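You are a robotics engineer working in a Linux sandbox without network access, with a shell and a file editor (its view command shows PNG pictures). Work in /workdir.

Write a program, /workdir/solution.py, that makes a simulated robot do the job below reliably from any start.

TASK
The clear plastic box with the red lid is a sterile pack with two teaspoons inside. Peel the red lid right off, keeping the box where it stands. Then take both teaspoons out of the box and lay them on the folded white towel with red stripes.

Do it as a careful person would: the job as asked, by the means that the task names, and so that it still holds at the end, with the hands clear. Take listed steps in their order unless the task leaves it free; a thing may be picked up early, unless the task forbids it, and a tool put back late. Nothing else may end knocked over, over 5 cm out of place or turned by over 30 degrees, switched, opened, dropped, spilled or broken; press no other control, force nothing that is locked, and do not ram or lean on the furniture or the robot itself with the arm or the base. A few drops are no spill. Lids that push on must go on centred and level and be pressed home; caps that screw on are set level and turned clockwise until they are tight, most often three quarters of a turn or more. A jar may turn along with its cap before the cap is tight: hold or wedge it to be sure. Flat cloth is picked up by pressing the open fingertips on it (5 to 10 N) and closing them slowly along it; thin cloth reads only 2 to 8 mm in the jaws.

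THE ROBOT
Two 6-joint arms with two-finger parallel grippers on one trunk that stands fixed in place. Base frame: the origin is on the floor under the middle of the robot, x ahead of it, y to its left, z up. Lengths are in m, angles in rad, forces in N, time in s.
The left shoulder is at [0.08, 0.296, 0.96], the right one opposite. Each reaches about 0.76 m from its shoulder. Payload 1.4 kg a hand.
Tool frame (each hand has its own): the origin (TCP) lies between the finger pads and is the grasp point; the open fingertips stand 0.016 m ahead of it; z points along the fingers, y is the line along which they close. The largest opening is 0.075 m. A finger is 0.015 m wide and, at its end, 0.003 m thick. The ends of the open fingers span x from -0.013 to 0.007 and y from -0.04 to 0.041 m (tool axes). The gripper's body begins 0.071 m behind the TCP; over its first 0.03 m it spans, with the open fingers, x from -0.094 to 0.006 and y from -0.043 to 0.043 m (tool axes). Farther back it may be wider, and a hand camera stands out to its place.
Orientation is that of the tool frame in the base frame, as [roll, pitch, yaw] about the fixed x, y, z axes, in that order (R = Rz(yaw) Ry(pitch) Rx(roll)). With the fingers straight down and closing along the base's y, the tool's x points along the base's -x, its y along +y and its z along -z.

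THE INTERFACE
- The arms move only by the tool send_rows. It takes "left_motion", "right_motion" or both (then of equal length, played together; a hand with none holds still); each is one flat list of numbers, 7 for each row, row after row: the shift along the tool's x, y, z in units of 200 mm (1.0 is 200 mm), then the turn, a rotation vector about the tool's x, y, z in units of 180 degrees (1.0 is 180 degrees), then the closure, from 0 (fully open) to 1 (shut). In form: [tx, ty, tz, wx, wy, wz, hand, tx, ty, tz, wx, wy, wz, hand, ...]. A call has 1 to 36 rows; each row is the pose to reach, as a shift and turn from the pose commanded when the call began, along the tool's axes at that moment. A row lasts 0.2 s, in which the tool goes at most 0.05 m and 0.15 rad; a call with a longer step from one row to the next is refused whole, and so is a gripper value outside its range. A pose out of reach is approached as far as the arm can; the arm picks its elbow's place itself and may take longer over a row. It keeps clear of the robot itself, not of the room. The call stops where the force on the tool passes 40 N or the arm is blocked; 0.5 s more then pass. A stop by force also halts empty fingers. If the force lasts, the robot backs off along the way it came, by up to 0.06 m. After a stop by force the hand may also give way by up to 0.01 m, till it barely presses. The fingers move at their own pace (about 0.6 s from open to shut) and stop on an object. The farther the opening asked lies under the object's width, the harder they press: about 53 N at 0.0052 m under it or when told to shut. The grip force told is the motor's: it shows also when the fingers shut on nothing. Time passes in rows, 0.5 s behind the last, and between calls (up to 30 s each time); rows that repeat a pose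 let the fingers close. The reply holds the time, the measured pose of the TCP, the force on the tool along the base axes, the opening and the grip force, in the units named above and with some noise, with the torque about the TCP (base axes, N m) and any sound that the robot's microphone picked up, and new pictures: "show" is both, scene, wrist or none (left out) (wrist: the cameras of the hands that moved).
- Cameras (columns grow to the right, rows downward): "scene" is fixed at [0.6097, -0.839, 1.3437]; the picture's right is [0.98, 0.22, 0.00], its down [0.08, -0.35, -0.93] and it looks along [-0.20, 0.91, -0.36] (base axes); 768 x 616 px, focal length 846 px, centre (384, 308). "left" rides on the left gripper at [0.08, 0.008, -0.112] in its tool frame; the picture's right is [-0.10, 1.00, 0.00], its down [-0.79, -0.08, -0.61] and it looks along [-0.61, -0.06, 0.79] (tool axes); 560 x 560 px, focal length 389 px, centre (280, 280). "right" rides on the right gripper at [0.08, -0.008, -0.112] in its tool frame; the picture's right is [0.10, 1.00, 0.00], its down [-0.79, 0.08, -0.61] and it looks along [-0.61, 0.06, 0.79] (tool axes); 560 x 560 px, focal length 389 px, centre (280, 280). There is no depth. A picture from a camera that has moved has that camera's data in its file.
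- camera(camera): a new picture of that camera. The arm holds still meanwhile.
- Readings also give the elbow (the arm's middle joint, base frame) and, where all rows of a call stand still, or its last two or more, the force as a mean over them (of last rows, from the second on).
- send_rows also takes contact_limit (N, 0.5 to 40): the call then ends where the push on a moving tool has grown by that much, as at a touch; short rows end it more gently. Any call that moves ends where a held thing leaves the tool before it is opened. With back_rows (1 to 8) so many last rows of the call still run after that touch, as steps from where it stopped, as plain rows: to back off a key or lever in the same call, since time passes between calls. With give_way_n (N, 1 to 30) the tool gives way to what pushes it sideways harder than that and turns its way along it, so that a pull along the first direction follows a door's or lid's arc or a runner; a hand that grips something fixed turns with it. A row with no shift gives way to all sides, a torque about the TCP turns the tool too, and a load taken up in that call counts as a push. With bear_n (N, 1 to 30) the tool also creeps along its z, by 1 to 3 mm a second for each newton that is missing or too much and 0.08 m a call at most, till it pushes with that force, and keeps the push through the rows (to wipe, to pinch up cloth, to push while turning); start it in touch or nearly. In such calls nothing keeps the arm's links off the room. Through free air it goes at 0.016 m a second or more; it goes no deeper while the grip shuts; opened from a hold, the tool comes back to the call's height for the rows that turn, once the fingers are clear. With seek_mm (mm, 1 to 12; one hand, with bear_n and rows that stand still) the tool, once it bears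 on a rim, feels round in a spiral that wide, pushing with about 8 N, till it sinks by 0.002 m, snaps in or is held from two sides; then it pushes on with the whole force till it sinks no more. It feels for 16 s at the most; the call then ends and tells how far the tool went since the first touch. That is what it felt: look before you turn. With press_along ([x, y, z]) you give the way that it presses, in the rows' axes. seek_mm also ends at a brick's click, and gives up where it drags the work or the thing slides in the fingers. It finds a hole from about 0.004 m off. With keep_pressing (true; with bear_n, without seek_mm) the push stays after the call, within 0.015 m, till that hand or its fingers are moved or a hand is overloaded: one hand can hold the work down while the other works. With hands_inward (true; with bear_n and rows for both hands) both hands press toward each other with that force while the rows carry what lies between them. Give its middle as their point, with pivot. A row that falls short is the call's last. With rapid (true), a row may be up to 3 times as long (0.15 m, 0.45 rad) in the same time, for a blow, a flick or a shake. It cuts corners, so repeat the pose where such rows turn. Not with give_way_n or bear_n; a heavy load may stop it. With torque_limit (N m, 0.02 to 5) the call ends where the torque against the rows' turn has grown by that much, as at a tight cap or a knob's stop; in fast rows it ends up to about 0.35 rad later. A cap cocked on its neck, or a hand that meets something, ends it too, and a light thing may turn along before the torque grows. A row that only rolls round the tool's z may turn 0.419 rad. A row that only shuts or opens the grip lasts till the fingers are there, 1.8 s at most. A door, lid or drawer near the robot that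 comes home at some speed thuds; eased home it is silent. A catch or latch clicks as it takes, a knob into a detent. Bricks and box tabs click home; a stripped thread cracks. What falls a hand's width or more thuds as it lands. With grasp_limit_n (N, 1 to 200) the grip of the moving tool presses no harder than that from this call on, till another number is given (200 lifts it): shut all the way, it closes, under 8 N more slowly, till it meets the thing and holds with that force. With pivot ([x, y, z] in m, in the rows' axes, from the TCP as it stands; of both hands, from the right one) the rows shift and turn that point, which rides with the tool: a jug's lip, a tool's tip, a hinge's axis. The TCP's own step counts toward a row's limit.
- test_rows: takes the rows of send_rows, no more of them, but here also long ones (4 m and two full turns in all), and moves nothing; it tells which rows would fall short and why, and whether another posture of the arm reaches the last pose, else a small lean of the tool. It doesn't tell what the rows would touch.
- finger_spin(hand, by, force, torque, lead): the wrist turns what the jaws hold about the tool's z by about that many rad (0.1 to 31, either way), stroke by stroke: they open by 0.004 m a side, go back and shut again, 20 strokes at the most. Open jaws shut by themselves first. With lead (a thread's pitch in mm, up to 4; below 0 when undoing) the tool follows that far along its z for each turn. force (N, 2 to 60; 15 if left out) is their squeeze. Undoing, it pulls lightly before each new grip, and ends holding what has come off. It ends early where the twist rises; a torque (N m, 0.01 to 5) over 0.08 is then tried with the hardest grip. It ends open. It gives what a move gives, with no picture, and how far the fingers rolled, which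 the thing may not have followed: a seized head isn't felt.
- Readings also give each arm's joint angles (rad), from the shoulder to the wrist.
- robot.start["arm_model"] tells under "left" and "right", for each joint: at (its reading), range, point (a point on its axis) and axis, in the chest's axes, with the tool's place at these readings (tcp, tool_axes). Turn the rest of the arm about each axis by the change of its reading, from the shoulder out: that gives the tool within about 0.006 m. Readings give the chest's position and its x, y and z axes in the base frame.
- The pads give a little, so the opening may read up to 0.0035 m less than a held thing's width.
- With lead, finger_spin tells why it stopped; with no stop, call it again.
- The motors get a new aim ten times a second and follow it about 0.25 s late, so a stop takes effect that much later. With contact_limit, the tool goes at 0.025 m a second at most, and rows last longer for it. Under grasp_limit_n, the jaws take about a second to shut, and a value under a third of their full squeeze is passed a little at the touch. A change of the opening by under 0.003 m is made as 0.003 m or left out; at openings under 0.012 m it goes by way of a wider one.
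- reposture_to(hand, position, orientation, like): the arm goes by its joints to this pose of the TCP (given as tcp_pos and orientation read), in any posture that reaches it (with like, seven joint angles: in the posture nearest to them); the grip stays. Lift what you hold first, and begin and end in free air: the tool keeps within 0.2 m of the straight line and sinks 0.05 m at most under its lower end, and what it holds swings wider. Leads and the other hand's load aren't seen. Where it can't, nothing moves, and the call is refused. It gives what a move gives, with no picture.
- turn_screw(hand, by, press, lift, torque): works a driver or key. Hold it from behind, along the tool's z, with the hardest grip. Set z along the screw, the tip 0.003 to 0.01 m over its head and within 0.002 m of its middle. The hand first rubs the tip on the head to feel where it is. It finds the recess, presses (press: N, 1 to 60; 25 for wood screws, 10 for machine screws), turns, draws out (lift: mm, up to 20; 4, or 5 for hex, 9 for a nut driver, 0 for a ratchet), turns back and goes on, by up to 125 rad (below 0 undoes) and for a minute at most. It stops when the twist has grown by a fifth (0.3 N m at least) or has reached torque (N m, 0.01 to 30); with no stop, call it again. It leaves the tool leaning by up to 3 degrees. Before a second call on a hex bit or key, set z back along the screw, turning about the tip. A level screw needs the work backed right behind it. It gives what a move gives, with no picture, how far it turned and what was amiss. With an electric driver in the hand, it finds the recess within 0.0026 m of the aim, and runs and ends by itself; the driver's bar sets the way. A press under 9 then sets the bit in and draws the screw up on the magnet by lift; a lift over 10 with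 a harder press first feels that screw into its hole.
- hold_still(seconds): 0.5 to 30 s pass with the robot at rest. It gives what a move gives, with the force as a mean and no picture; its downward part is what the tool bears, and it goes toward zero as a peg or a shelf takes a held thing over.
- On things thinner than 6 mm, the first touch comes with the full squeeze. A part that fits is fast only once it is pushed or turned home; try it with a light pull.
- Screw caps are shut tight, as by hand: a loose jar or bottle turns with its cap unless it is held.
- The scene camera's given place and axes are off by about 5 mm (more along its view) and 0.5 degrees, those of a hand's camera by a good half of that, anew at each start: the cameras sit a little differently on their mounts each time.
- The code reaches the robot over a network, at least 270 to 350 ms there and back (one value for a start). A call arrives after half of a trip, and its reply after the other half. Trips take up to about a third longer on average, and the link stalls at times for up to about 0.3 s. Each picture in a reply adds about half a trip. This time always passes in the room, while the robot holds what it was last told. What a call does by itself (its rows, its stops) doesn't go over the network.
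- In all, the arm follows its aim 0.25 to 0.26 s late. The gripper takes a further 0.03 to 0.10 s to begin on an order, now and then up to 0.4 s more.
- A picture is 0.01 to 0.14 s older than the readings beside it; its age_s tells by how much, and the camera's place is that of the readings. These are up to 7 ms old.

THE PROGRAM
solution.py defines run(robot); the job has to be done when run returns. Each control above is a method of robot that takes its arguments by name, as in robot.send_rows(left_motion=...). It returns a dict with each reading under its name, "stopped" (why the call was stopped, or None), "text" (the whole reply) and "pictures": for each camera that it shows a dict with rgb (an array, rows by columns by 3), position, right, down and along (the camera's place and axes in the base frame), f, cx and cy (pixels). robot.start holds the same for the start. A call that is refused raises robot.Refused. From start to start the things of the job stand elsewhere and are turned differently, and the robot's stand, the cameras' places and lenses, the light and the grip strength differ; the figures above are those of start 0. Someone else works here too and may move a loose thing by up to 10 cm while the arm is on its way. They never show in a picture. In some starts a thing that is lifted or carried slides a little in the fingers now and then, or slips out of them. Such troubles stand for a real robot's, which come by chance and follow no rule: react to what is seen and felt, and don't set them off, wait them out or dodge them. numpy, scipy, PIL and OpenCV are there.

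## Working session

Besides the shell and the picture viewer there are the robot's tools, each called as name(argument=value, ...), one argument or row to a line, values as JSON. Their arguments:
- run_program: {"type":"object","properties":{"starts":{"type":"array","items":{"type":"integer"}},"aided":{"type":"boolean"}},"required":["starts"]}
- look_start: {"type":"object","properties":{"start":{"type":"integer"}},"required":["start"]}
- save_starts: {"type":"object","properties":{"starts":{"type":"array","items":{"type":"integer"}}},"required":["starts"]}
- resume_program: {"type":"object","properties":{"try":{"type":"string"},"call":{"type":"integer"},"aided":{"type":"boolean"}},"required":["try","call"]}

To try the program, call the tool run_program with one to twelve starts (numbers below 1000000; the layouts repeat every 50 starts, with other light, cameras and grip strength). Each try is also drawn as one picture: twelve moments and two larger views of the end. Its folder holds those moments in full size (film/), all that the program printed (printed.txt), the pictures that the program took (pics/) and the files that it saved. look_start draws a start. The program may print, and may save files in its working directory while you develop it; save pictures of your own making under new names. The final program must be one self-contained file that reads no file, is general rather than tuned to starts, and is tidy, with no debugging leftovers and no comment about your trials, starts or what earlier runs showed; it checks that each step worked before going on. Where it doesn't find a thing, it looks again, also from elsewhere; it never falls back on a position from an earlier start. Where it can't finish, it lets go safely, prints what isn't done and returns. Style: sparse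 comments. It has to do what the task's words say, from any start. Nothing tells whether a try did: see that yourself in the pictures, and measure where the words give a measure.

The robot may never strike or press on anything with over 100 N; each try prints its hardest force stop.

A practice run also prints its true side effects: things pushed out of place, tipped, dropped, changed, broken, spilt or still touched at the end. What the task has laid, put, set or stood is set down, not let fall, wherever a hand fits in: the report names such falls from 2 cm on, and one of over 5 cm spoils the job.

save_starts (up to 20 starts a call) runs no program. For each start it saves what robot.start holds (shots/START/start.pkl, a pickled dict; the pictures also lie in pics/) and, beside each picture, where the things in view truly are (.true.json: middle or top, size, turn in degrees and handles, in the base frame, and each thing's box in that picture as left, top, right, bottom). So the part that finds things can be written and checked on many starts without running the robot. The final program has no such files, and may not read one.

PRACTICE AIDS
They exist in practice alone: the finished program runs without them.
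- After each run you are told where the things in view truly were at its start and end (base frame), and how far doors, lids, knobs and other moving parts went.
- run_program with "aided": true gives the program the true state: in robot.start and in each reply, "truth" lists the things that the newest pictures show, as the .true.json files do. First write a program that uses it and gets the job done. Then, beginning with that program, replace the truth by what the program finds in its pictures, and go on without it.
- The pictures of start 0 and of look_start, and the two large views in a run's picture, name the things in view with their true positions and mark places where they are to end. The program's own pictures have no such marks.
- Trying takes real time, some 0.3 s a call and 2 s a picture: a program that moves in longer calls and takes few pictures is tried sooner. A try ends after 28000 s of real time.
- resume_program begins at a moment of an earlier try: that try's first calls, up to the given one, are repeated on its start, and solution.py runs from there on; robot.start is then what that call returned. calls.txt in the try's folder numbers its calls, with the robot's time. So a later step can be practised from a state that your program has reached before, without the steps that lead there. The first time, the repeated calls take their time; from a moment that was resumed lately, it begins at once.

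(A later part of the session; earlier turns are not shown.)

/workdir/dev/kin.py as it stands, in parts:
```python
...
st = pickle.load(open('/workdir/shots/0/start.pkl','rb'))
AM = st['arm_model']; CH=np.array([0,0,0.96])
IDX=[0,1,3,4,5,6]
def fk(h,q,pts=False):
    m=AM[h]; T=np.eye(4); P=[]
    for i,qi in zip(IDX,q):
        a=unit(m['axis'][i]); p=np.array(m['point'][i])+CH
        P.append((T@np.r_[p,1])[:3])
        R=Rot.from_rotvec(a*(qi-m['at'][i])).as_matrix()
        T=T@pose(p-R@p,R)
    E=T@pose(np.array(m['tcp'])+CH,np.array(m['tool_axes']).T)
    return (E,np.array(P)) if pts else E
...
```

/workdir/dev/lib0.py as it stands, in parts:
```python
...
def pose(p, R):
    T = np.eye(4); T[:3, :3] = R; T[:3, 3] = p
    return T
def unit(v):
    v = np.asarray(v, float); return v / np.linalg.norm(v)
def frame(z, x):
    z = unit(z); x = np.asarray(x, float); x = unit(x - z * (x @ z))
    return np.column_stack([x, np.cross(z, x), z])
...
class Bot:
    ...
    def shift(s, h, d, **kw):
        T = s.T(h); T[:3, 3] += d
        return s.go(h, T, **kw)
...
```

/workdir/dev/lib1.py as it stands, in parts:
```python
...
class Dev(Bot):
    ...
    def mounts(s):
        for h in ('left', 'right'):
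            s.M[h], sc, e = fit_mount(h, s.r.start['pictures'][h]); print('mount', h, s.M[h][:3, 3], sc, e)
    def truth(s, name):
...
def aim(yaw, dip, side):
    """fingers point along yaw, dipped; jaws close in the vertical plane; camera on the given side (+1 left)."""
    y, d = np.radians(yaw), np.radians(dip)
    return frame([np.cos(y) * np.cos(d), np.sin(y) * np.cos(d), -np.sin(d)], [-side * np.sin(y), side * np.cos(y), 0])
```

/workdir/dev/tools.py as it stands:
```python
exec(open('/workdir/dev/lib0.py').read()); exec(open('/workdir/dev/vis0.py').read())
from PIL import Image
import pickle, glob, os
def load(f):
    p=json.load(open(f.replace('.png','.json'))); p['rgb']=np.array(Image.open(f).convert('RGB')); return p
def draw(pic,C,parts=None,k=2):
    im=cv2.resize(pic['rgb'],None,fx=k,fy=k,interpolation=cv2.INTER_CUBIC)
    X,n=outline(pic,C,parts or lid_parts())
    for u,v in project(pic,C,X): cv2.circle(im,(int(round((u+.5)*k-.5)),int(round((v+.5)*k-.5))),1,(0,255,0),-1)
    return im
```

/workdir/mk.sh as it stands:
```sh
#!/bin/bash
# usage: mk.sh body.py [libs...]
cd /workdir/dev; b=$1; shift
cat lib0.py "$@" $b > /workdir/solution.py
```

View /tmp/a.png

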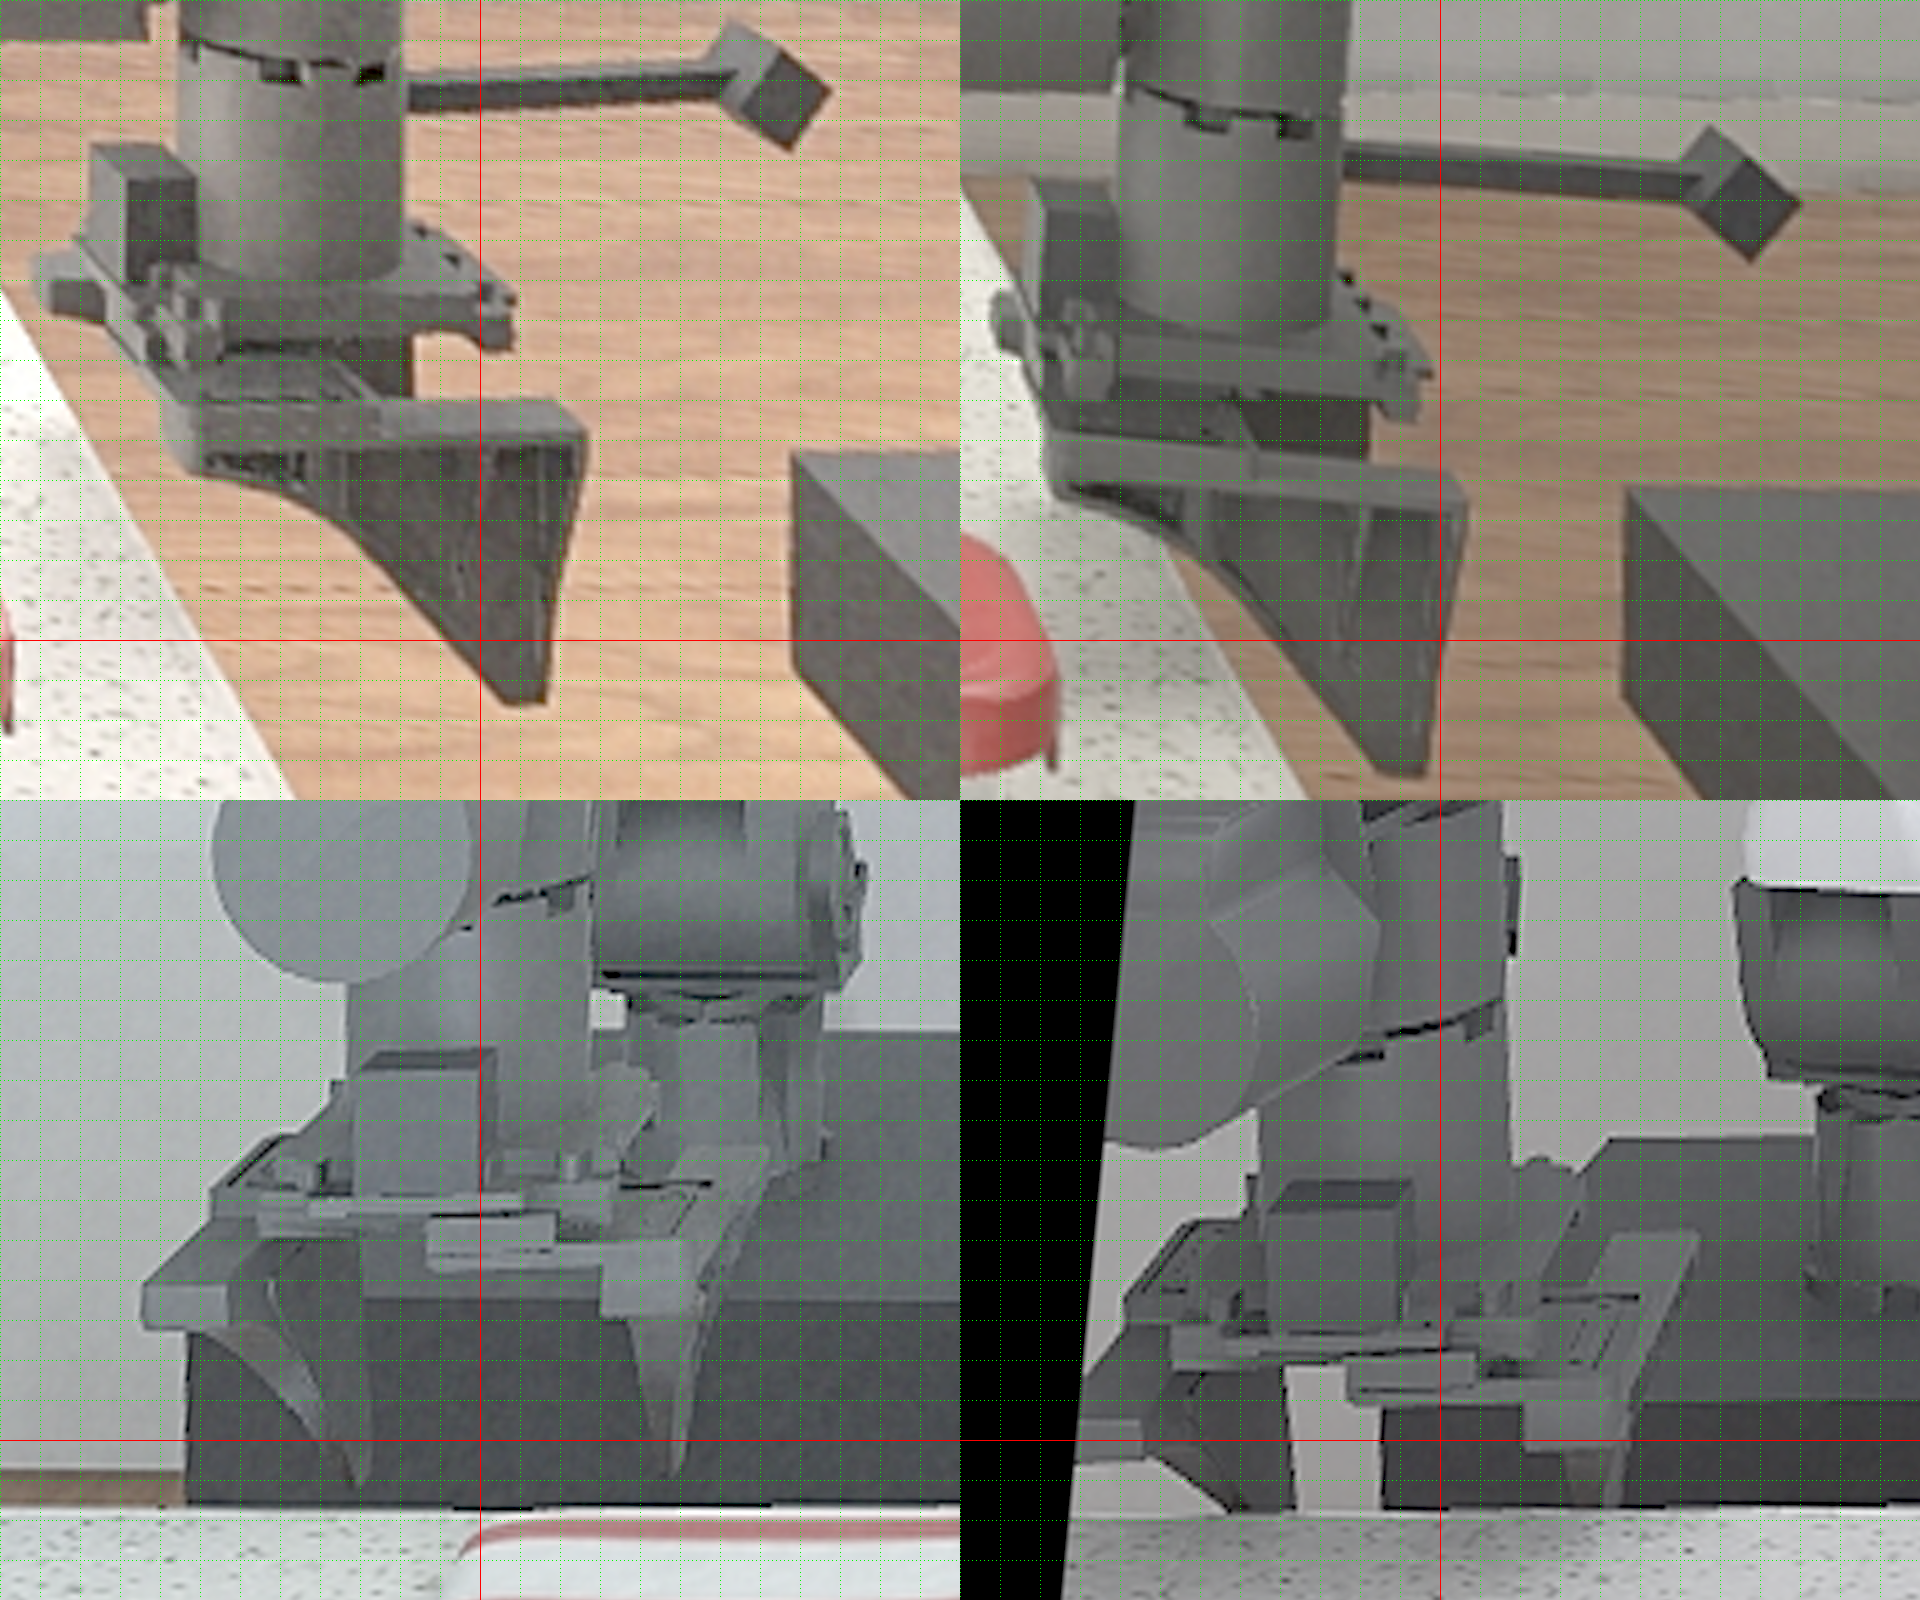

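```bash
cd /workdir/dev; cat > e3.py <<'E'

import pickle
def run(robot):
    b = Dev(robot)
    log = []
    rng = np.random.default_rng(1)
    for h, p, R in [('left', [0.42, 0.2, 1.08], frame([0.6, -0.1, -0.8], [-1, 0, 0])), ('right', [0.45, -0.1, 1.06], aim(70, 15, 1))]:
        b.shift(h, [0, 0, 0.14])
        C = pose(p, R)
        r = robot.reposture_to(hand=h, position=list(p), orientation=list(Rot.from_matrix(R).as_euler('xyz')))
        print(r['text'])
        keep = lambda r: {k: v for k, v in r.items() if k != 'pictures'}
        log.append((h, C, keep(r)))
        for i in range(40):
            sc = [1, 0.3, 0.1, 0.3][i % 4]
            if i % 4 == 0:
                N = pose(p + rng.uniform(-0.03, 0.03, 3), R @ Rot.from_rotvec(rng.uniform(-0.12, 0.12, 3)).as_matrix())
            else:
                N = pose(C[:3, 3] + sc * rng.uniform(-0.03, 0.03, 3), C[:3, :3] @ Rot.from_rotvec(sc * rng.uniform(-0.12, 0.12, 3)).as_matrix())
            D = np.linalg.inv(C) @ N
            row = np.r_[D[:3, 3] / 0.2, Rot.from_matrix(D[:3, :3]).as_rotvec() / np.pi]
            rows = [list(row * k / 4) + [0] for k in (1, 2, 3, 4, 4, 4, 4)]
            r = robot.send_rows(**{h + '_motion': [float(v) for x in rows for v in x]})
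            C = N; log.append((h, C, keep(r)))
        r = robot.hold_still(seconds=2); log.append((h, C, keep(r)))
        print(r['text'])
    pickle.dump((robot.start['arm_model'], log), open('log.pkl', 'wb'))
E
../mk.sh e3.py vis0.py lib1.py
```

```text
(no output)
```

run_program(
  starts=[0,1,2],
)

```text
start 0: the program ran to its end; ended at 193 s after 86 calls; force stops 0; side effects: none; picture: runs/005_start0/film.png
truly, at the start (base frame, m): food box middle [0.5, 0.08, 0.93], turned 0.0 degrees; teaspoon middle [0.5, 0.092, 0.912], turned 1.0 degrees; folded tea towel middle [0.527, -0.12, 0.908], turned 149.0 degrees; teaspoon middle [0.5, 0.068, 0.911], turned 1.0 degrees; lid middle [0.5, 0.08, 0.959], turned 0.0 degrees; cutlery drawer middle [0.573, 0.356, 0.726], slid to 0.0 (shut 0.0, open 0.42); mug middle [0.67, 0.265, 0.947], turned -150.0 degrees; mug middle [0.68, 0.14, 0.947], turned 160.0 degrees; crockery cupboard door middle [0.377, -0.232, 0.475], turned to 0.0 degrees (shut 0.0, open 100.0)
truly, at the end (base frame, m): food box middle [0.5, 0.08, 0.93], turned 0.0 degrees; teaspoon middle [0.5, 0.092, 0.912], turned 1.0 degrees; folded tea towel middle [0.527, -0.12, 0.908], turned 149.0 degrees; teaspoon middle [0.5, 0.068, 0.911], turned 1.0 degrees; lid middle [0.5, 0.08, 0.959], turned 0.0 degrees; mug middle [0.68, 0.14, 0.947], turned 160.0 degrees; dish cloth middle [0.785, -0.085, 0.906], its own corners [[0.692, -0.228, 0.903], [0.698, -0.228, 0.909], [0.73, 0.072, 0.909], [0.727, 0.071, 0.903]], 52% lying open; mug middle [0.67, 0.265, 0.947], turned -150.0 degrees
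truly, parts that move: cutlery drawer slides from 0 (shut) to 420 (open) mm: 0 at the start, 0 to 0 on the way, 0 at the end; crockery cupboard door turns from 0 (shut) to 100 (open) degrees: 0 at the start, 0 to 0 on the way, 0 at the end

left_orientation: [-2.969, 0.71, -3.116]
left_wrist_force: [-3.1, 0.4, -2.1]
left_mean force: [-2.6, 0.22, -2.33]
left_moment: [0.05, -0.07, 0.05]
left_width: 0.0751
left_grasp_force: 0.1
left_joint angles: [0.335, -0.152, 0.0, 1.674, 0.895, 1.637, 0.272]
left_elbow: [0.041, 0.3069, 1.2209]
right_tcp_pos: [0.2932, -0.3783, 0.8845]
right_orientation: [-3.133, 0.005, -3.133]
right_wrist_force: [0.4, -0.3, -0.2]
right_mean force: [0.04, 0.05, 0.11]
right_moment: [-0.01, 0.01, -0.02]
right_width: 0.0751
right_grasp_force: 0.2
right_joint angles: [-0.269, 0.127, 0.0, 2.079, 0.93, 1.578, -0.278]
right_elbow: [0.1119, -0.314, 1.222]
chest position: [0.0, -0.0001, 0.9598]
chest axes: [[1.0, 0.0, 0.0], [0.0, 1.0, 0.0], [0.0, 0.0, 1.0]]
[97.8] go right p=[ 0.2923 -0.3761  1.0212] o=[-3.134 -0.003 -3.131] F=[-0.6, -0.2, -4.0] M=[-0.01, -0.05, 0.03] w=0.0751 g=0.0 q=[-0.264, 0.066, 0.0, 1.592, 1.484, 1.578, -0.272] stop=None
     ["right joints allow a turn about the tool's z of: [2.443, -1.745]"]
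time: 99.4
left_tcp_pos: [0.3903, 0.1842, 1.0849]
left_orientation: [-2.969, 0.71, -3.114]
left_wrist_force: [-2.5, -0.3, -2.4]
left_moment: [0.04, -0.03, 0.04]
left_width: 0.0751
left_grasp_force: 0.0
left_joint angles: [0.335, -0.152, 0.0, 1.672, 0.895, 1.637, 0.272]
left_elbow: [0.0411, 0.3071, 1.221]
right_tcp_pos: [0.4517, -0.1008, 1.0665]
right_orientation: [1.824, 0.021, 2.786]
right_wrist_force: [0.6, -0.4, 2.2]
right_moment: [-0.1, 0.05, -0.06]
right_width: 0.0751
right_grasp_force: 0.0
right_joint angles: [0.089, 0.199, 0.0, 1.902, 0.007, 0.511, 1.072]
right_elbow: [0.132, -0.294, 1.219]
chest position: [0.0, -0.0001, 0.9598]
chest axes: [[1.0, 0.0, 0.0], [0.0, 1.0, 0.0], [0.0, 0.0, 1.0]]
time: 192.9
left_tcp_pos: [0.3912, 0.1844, 1.0861]
left_orientation: [-2.965, 0.712, -3.112]
left_wrist_force: [-0.5, -1.2, -0.6]
left_mean force: [-0.73, 0.17, -0.48]
left_moment: [0.02, 0.0, 0.0]
left_width: 0.0751
left_grasp_force: 0.1
left_joint angles: [0.333, -0.148, 0.0, 1.667, 0.897, 1.635, 0.272]
left_elbow: [0.042, 0.3061, 1.221]
right_tcp_pos: [0.4561, -0.0598, 1.0368]
right_orientation: [1.733, -0.012, 2.871]
right_wrist_force: [-3.5, -1.4, -0.3]
right_mean force: [-3.25, -1.21, 0.42]
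right_moment: [-0.02, 0.05, -0.01]
right_width: 0.0751
right_grasp_force: 0.2
right_joint angles: [0.176, 0.346, 0.0, 1.957, -0.368, 0.471, 1.257]
right_elbow: [0.168, -0.2809, 1.2082]
chest position: [0.0, -0.0001, 0.9598]
chest axes: [[1.0, 0.0, 0.0], [0.0, 1.0, 0.0], [0.0, 0.0, 1.0]]

start 1: the program ran to its end; ended at 193 s after 86 calls; force stops 0; side effects: none; picture: runs/005_start1/film.png
truly, at the start (base frame, m): food box middle [0.55, 0.13, 0.93], turned 0.0 degrees; teaspoon middle [0.55, 0.142, 0.912], turned 1.0 degrees; folded tea towel middle [0.49, -0.191, 0.908], turned -176.0 degrees; teaspoon middle [0.55, 0.118, 0.911], turned 1.0 degrees; lid middle [0.55, 0.13, 0.959], turned 0.0 degrees; cutlery drawer middle [0.623, 0.406, 0.726], slid to 0.0 (shut 0.0, open 0.42); crockery cupboard door middle [0.427, -0.182, 0.475], turned to 0.0 degrees (shut 0.0, open 100.0)
truly, at the end (base frame, m): food box middle [0.55, 0.13, 0.93], turned 0.0 degrees; teaspoon middle [0.55, 0.142, 0.912], turned 1.0 degrees; folded tea towel middle [0.49, -0.191, 0.908], turned -176.0 degrees; teaspoon middle [0.55, 0.118, 0.911], turned 1.0 degrees; lid middle [0.55, 0.13, 0.959], turned 0.0 degrees; mug middle [0.73, 0.19, 0.947], turned 160.0 degrees; mug middle [0.72, 0.315, 0.947], turned -150.0 degrees; dish cloth middle [0.835, -0.035, 0.906], its own corners [[0.742, -0.178, 0.903], [0.748, -0.178, 0.909], [0.78, 0.122, 0.909], [0.777, 0.121, 0.903]], 52% lying open
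truly, parts that move: cutlery drawer slides from 0 (shut) to 420 (open) mm: 0 at the start, 0 to 0 on the way, 0 at the end; crockery cupboard door turns from 0 (shut) to 100 (open) degrees: 0 at the start, 0 to 0 on the way, 0 at the end
t_orientation: [-2.965, 0.716, -3.112]
left_wrist_force: [-2.3, 0.8, -2.1]
left_mean force: [-2.64, 0.25, -2.85]
left_moment: [0.01, -0.04, 0.04]
left_width: 0.075
left_grasp_force: 0.0
left_joint angles: [0.333, -0.154, 0.0, 1.676, 0.89, 1.637, 0.272]
left_elbow: [0.0409, 0.3068, 1.221]
right_tcp_pos: [0.3033, -0.3006, 0.8842]
right_orientation: [3.135, -0.01, -3.141]
right_wrist_force: [-0.3, -0.2, -0.3]
right_mean force: [0.08, -0.15, 0.02]
right_moment: [0.02, 0.0, -0.01]
right_width: 0.075
right_grasp_force: 0.1
right_joint angles: [-0.005, 0.141, 0.0, 2.066, 0.944, 1.564, -0.005]
right_elbow: [0.117, -0.2998, 1.2209]
chest position: [0.0001, -0.0, 0.9601]
chest axes: [[1.0, 0.0, 0.0], [0.0, 1.0, 0.0], [0.0, 0.0, 1.0]]
[98.0] go right p=[ 0.3022 -0.3007  1.0216] o=[ 3.135 -0.012  3.14 ] F=[-3.3, -0.9, -3.8] M=[-0.01, -0.04, 0.04] w=0.075 g=0.1 q=[-0.007, 0.075, 0.0, 1.585, 1.494, 1.564, -0.005] stop=None
     ["right joints allow a turn about the tool's z of: [2.094, -2.094]"]
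time: 99.6
left_tcp_pos: [0.3907, 0.1845, 1.0853]
left_orientation: [-2.965, 0.716, -3.112]
left_wrist_force: [-2.7, -0.1, -3.2]
left_moment: [0.01, -0.06, 0.05]
left_width: 0.075
left_grasp_force: 0.0
left_joint angles: [0.333, -0.154, 0.0, 1.676, 0.89, 1.637, 0.272]
left_elbow: [0.0409, 0.3068, 1.221]
right_tcp_pos: [0.4518, -0.1017, 1.0643]
right_orientation: [1.831, 0.014, 2.785]
right_wrist_force: [-2.5, -0.2, -0.3]
right_moment: [0.03, -0.04, -0.08]
right_width: 0.075
right_grasp_force: 0.0
right_joint angles: [0.086, 0.202, 0.0, 1.897, 0.023, 0.511, 1.063]
right_elbow: [0.1331, -0.2939, 1.219]
chest position: [0.0001, -0.0, 0.9601]
chest axes: [[1.0, 0.0, -0.0001], [0.0, 1.0, 0.0], [0.0001, 0.0, 1.0]]
time: 193.1
left_tcp_pos: [0.3917, 0.1848, 1.0865]
left_orientation: [-2.963, 0.716, -3.11]
left_wrist_force: [-0.7, 0.5, 0.3]
left_mean force: [-0.77, 0.01, -0.75]
left_moment: [-0.01, -0.02, 0.02]
left_width: 0.075
left_grasp_force: 0.1
left_joint angles: [0.332, -0.15, 0.0, 1.669, 0.894, 1.635, 0.272]
left_elbow: [0.0412, 0.3061, 1.221]
right_tcp_pos: [0.456, -0.06, 1.0353]
right_orientation: [1.738, -0.017, 2.875]
right_wrist_force: [-4.2, -1.4, -0.1]
right_mean force: [-3.57, -1.0, 0.07]
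right_moment: [-0.03, -0.02, 0.02]
right_width: 0.075
right_grasp_force: 0.0
right_joint angles: [0.176, 0.349, 0.0, 1.951, -0.351, 0.469, 1.248]
right_elbow: [0.1687, -0.281, 1.2079]
chest position: [0.0001, -0.0, 0.9601]
chest axes: [[1.0, 0.0, 0.0], [0.0, 1.0, 0.0], [0.0, 0.0, 1.0]]

start 2: the program ran to its end; ended at 186 s after 86 calls; force stops 0; side effects: none; picture: runs/005_start2/film.png
truly, at the start (base frame, m): food box middle [0.5, 0.13, 0.93], turned 0.0 degrees; teaspoon middle [0.5, 0.142, 0.912], turned 1.0 degrees; folded tea towel middle [0.465, -0.166, 0.908], turned 66.0 degrees; teaspoon middle [0.5, 0.118, 0.911], turned 1.0 degrees; cutlery drawer middle [0.573, 0.406, 0.726], slid to 0.0 (shut 0.0, open 0.42); lid middle [0.5, 0.13, 0.959], turned 0.0 degrees; mug middle [0.68, 0.19, 0.947], turned 160.0 degrees
truly, at the end (base frame, m): food box middle [0.5, 0.13, 0.93], turned 0.0 degrees; teaspoon middle [0.5, 0.142, 0.912], turned 1.0 degrees; folded tea towel middle [0.465, -0.166, 0.908], turned 66.0 degrees; teaspoon middle [0.5, 0.118, 0.911], turned 1.0 degrees; lid middle [0.5, 0.13, 0.959], turned 0.0 degrees; mug middle [0.68, 0.19, 0.947], turned 160.0 degrees; dish cloth middle [0.785, -0.035, 0.906], its own corners [[0.692, -0.178, 0.903], [0.698, -0.178, 0.909], [0.73, 0.122, 0.909], [0.727, 0.121, 0.903]], 52% lying open; mug middle [0.67, 0.315, 0.947], turned -150.0 degrees; tea towel middle [0.785, -0.343, 0.903], its own corners [[0.616, -0.232, 0.901], [0.618, -0.237, 0.903], [0.625, -0.236, 0.904], [0.629, -0.236, 0.906]], 26% lying open
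truly, parts that move: cutlery drawer slides from 0 (shut) to 420 (open) mm: 0 at the start, 0 to 0 on the way, 0 at the end
left_orientation: [-2.971, 0.711, -3.115]
left_wrist_force: [-2.1, -0.1, -2.2]
left_mean force: [-2.62, 0.25, -2.87]
left_moment: [0.01, -0.04, 0.0]
left_width: 0.075
left_grasp_force: 0.2
left_joint angles: [0.337, -0.148, 0.0, 1.667, 0.899, 1.639, 0.272]
left_elbow: [0.042, 0.306, 1.2211]
right_tcp_pos: [0.2925, -0.3784, 0.8846]
right_orientation: [-3.133, 0.002, -3.131]
right_wrist_force: [-0.6, 0.0, -0.6]
right_mean force: [0.28, 0.12, -0.01]
right_moment: [-0.01, 0.02, 0.01]
right_width: 0.075
right_grasp_force: 0.1
right_joint angles: [-0.269, 0.127, 0.0, 2.079, 0.932, 1.58, -0.279]
right_elbow: [0.112, -0.3139, 1.222]
chest position: [0.0001, -0.0, 0.9599]
chest axes: [[1.0, 0.0, 0.0], [0.0, 1.0, 0.0], [0.0, 0.0, 1.0]]
[94.6] go right p=[ 0.2916 -0.3771  1.0211] o=[-3.135 -0.005 -3.133] F=[-3.7, 1.4, -3.1] M=[-0.01, -0.07, -0.02] w=0.075 g=0.0 q=[-0.267, 0.066, 0.0, 1.595, 1.484, 1.58, -0.276] stop=None
     ["right joints allow a turn about the tool's z of: [2.443, -1.745]"]
time: 96.1
left_tcp_pos: [0.3907, 0.1839, 1.0859]
left_orientation: [-2.969, 0.711, -3.115]
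left_wrist_force: [-0.7, 0.2, -1.8]
left_moment: [0.01, -0.06, 0.06]
left_width: 0.075
left_grasp_force: 0.0
left_joint angles: [0.337, -0.148, 0.0, 1.665, 0.899, 1.639, 0.272]
left_elbow: [0.042, 0.306, 1.2211]
right_tcp_pos: [0.4512, -0.1009, 1.0659]
right_orientation: [1.825, 0.018, 2.784]
right_wrist_force: [1.5, -1.6, 2.8]
right_moment: [-0.05, -0.03, -0.08]
right_width: 0.075
right_grasp_force: 0.0
right_joint angles: [0.087, 0.197, 0.0, 1.906, 0.007, 0.513, 1.072]
right_elbow: [0.1309, -0.2941, 1.2191]
chest position: [0.0001, -0.0, 0.9599]
chest axes: [[1.0, 0.0001, 0.0], [-0.0001, 1.0, 0.0], [0.0, 0.0, 1.0]]
time: 186.2
left_tcp_pos: [0.3915, 0.1845, 1.0865]
left_orientation: [-2.969, 0.71, -3.112]
left_wrist_force: [-0.6, 0.3, 1.0]
left_mean force: [-0.69, -0.31, -0.29]
left_moment: [0.01, -0.03, 0.04]
left_width: 0.075
left_grasp_force: 0.1
left_joint angles: [0.333, -0.145, 0.0, 1.662, 0.901, 1.637, 0.272]
left_elbow: [0.043, 0.3061, 1.221]
right_tcp_pos: [0.4563, -0.0599, 1.0359]
right_orientation: [1.735, -0.012, 2.873]
right_wrist_force: [-3.0, -1.6, 0.1]
right_mean force: [-2.79, -1.21, 0.7]
right_moment: [0.01, 0.03, 0.02]
right_width: 0.075
right_grasp_force: 0.0
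right_joint angles: [0.176, 0.349, 0.0, 1.955, -0.365, 0.471, 1.253]
right_elbow: [0.1679, -0.2808, 1.208]
chest position: [0.0001, -0.0, 0.9599]
chest axes: [[1.0, 0.0, 0.0], [0.0, 1.0, 0.0], [0.0, 0.0, 1.0]]
```

```bash
cd /workdir/dev; cat > t6.py <<'E'
from tools import *
import matplotlib; matplotlib.use('Agg'); import matplotlib.pyplot as plt
IDX=[0,1,3,4,5,6]
def fkJ(m,q):
    T=np.eye(4); A=[];P=[]
    for i,qi in zip(IDX,q):
        a=unit(m['axis'][i]); p=np.array(m['point'][i])+[0,0,0.96]
        A.append(T[:3,:3]@a); P.append((T@np.r_[p,1])[:3])
        R=Rot.from_rotvec(a*(qi-m['at'][i])).as_matrix(); T=T@pose(p-R@p,R)
    E=T@pose(np.array(m['tcp'])+[0,0,0.96],np.array(m['tool_axes']).T)
    return E,np.array([np.r_[np.cross(a,E[:3,3]-p),a] for a,p in zip(A,P)]).T
fig,ax=plt.subplots(4,6,figsize=(24,13))
for s,c in zip((0,1,2),'rgb'):
    am,log=pickle.load(open(f'/workdir/runs/005_start{s}/log.pkl','rb'))
    for k,h in enumerate(('left','right')):
        Q=[];O=[];TAU=[];err=[]
        for hh,C,r in log:
            if hh!=h: continue
            q=np.array(r[h+'_joint angles'])[IDX]; E,J=fkJ(am[h],q)
            T=pose(r[h+'_tcp_pos'],Rot.from_euler('xyz',r[h+'_orientation']).as_matrix())
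            err.append(E[:3,3]-T[:3,3])
            O.append(np.linalg.solve(J,np.r_[C[:3,3]-T[:3,3],Rot.from_matrix(C[:3,:3]@T[:3,:3].T).as_rotvec()])); Q.append(q)
            TAU.append(J.T@np.r_[r.get(h+'_mean force',r[h+'_wrist_force']),r[h+'_moment']])
        Q,O,TAU=map(np.array,(Q,O,TAU)); print(s,h,'fk err',np.abs(err).max(0))
        for j in range(6):
            ax[k,j].plot(np.diff(Q[:,j]),O[1:,j],c+'.'); ax[k,j].set_xlim(-.1,.1); ax[k,j].grid(True)
            ax[2+k,j].plot(O[:,j],TAU[:,j],c+'.'); ax[2+k,j].grid(True)
plt.tight_layout(); plt.savefig('/tmp/a.png',dpi=80)
E
python3 t6.py
```

```text
Traceback (most recent call last):
  File "/workdir/dev/t6.py", line 2, in <module>
    import matplotlib; matplotlib.use('Agg'); import matplotlib.pyplot as plt
    ^^^^^^^^^^^^^^^^^
ModuleNotFoundError: No module named 'matplotlib'
```

View /tmp/a.png

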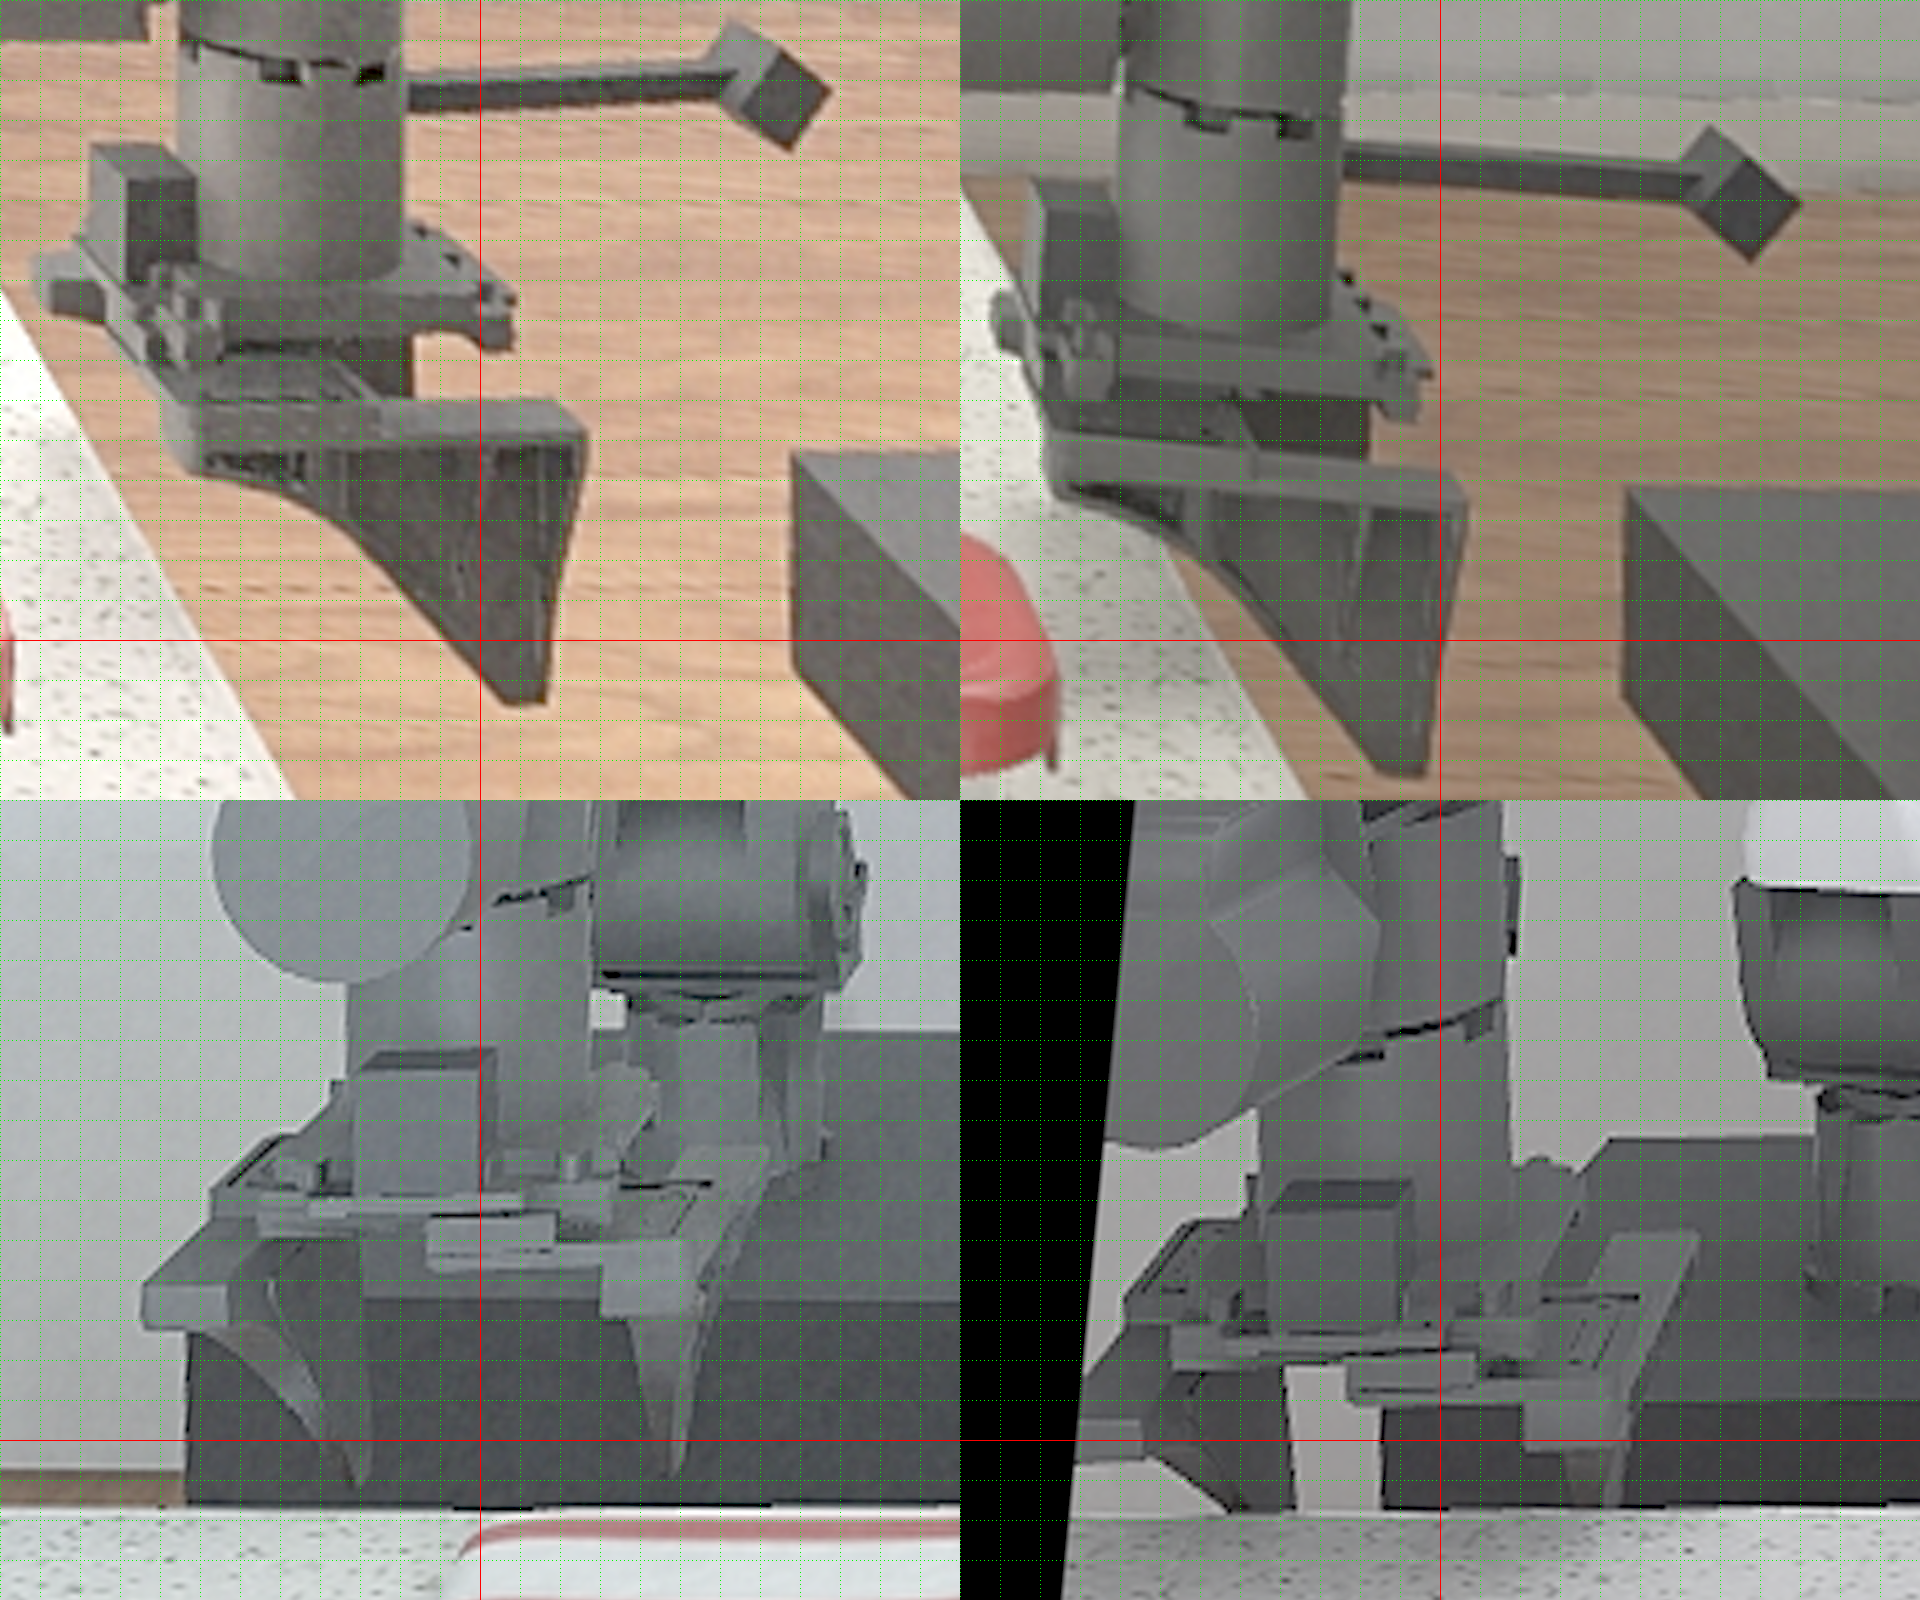

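```bash
cd /workdir/dev; cat >> tools.py <<'E'
def scatter(sets,xl=None,yl=None,title='',size=320):
    im=np.full((size,size,3),255,'u1')
    X=np.concatenate([s[0] for s in sets]); Y=np.concatenate([s[1] for s in sets])
    xl=xl or np.abs(X).max()*1.05; yl=yl or np.abs(Y).max()*1.05
    im[size//2]=200; im[:,size//2]=200; im[0]=0; im[:,0]=0
    for (x,y),c in zip(sets,[(255,0,0),(0,160,0),(0,0,255),(0,0,0),(200,0,200),(0,170,170)]*5):
        for a,b in zip(x,y): cv2.circle(im,(int(size/2*(1+a/xl)),int(size/2*(1-b/yl))),2,c,-1)
    cv2.putText(im,f'{title} x{xl:.3f} y{yl:.3f}',(4,14),0,0.45,(0,0,0)); return im
E
python3 - <<'E'
s=open('t6.py').read()
s=s.replace("import matplotlib; matplotlib.use('Agg'); import matplotlib.pyplot as plt\n","").replace("fig,ax=plt.subplots(4,6,figsize=(24,13))","ax={(i,j):[] for i in range(4) for j in range(6)}")
s=s[:s.index("            ax[k,j].plot")]+"""            ax[k,j].append((np.diff(Q[:,j]),O[1:,j])); ax[2+k,j].append((O[:,j],TAU[:,j]))
Image.fromarray(np.vstack([np.hstack([scatter(ax[i,j],0.1 if i<2 else None,title=f'j{j}') for j in range(6)]) for i in range(4)])).save('/tmp/a.png')
"""
open('t6.py','w').write(s)
E
python3 t6.py
```

```text
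0 left fk err [0.0005 0.0005 0.0007]
0 right fk err [0.0005 0.0007 0.0007]
1 left fk err [0.0004 0.0005 0.0007]
1 right fk err [0.0004 0.0005 0.0007]
2 left fk err [0.0004 0.0006 0.0008]
2 right fk err [0.0005 0.0007 0.0007]
```

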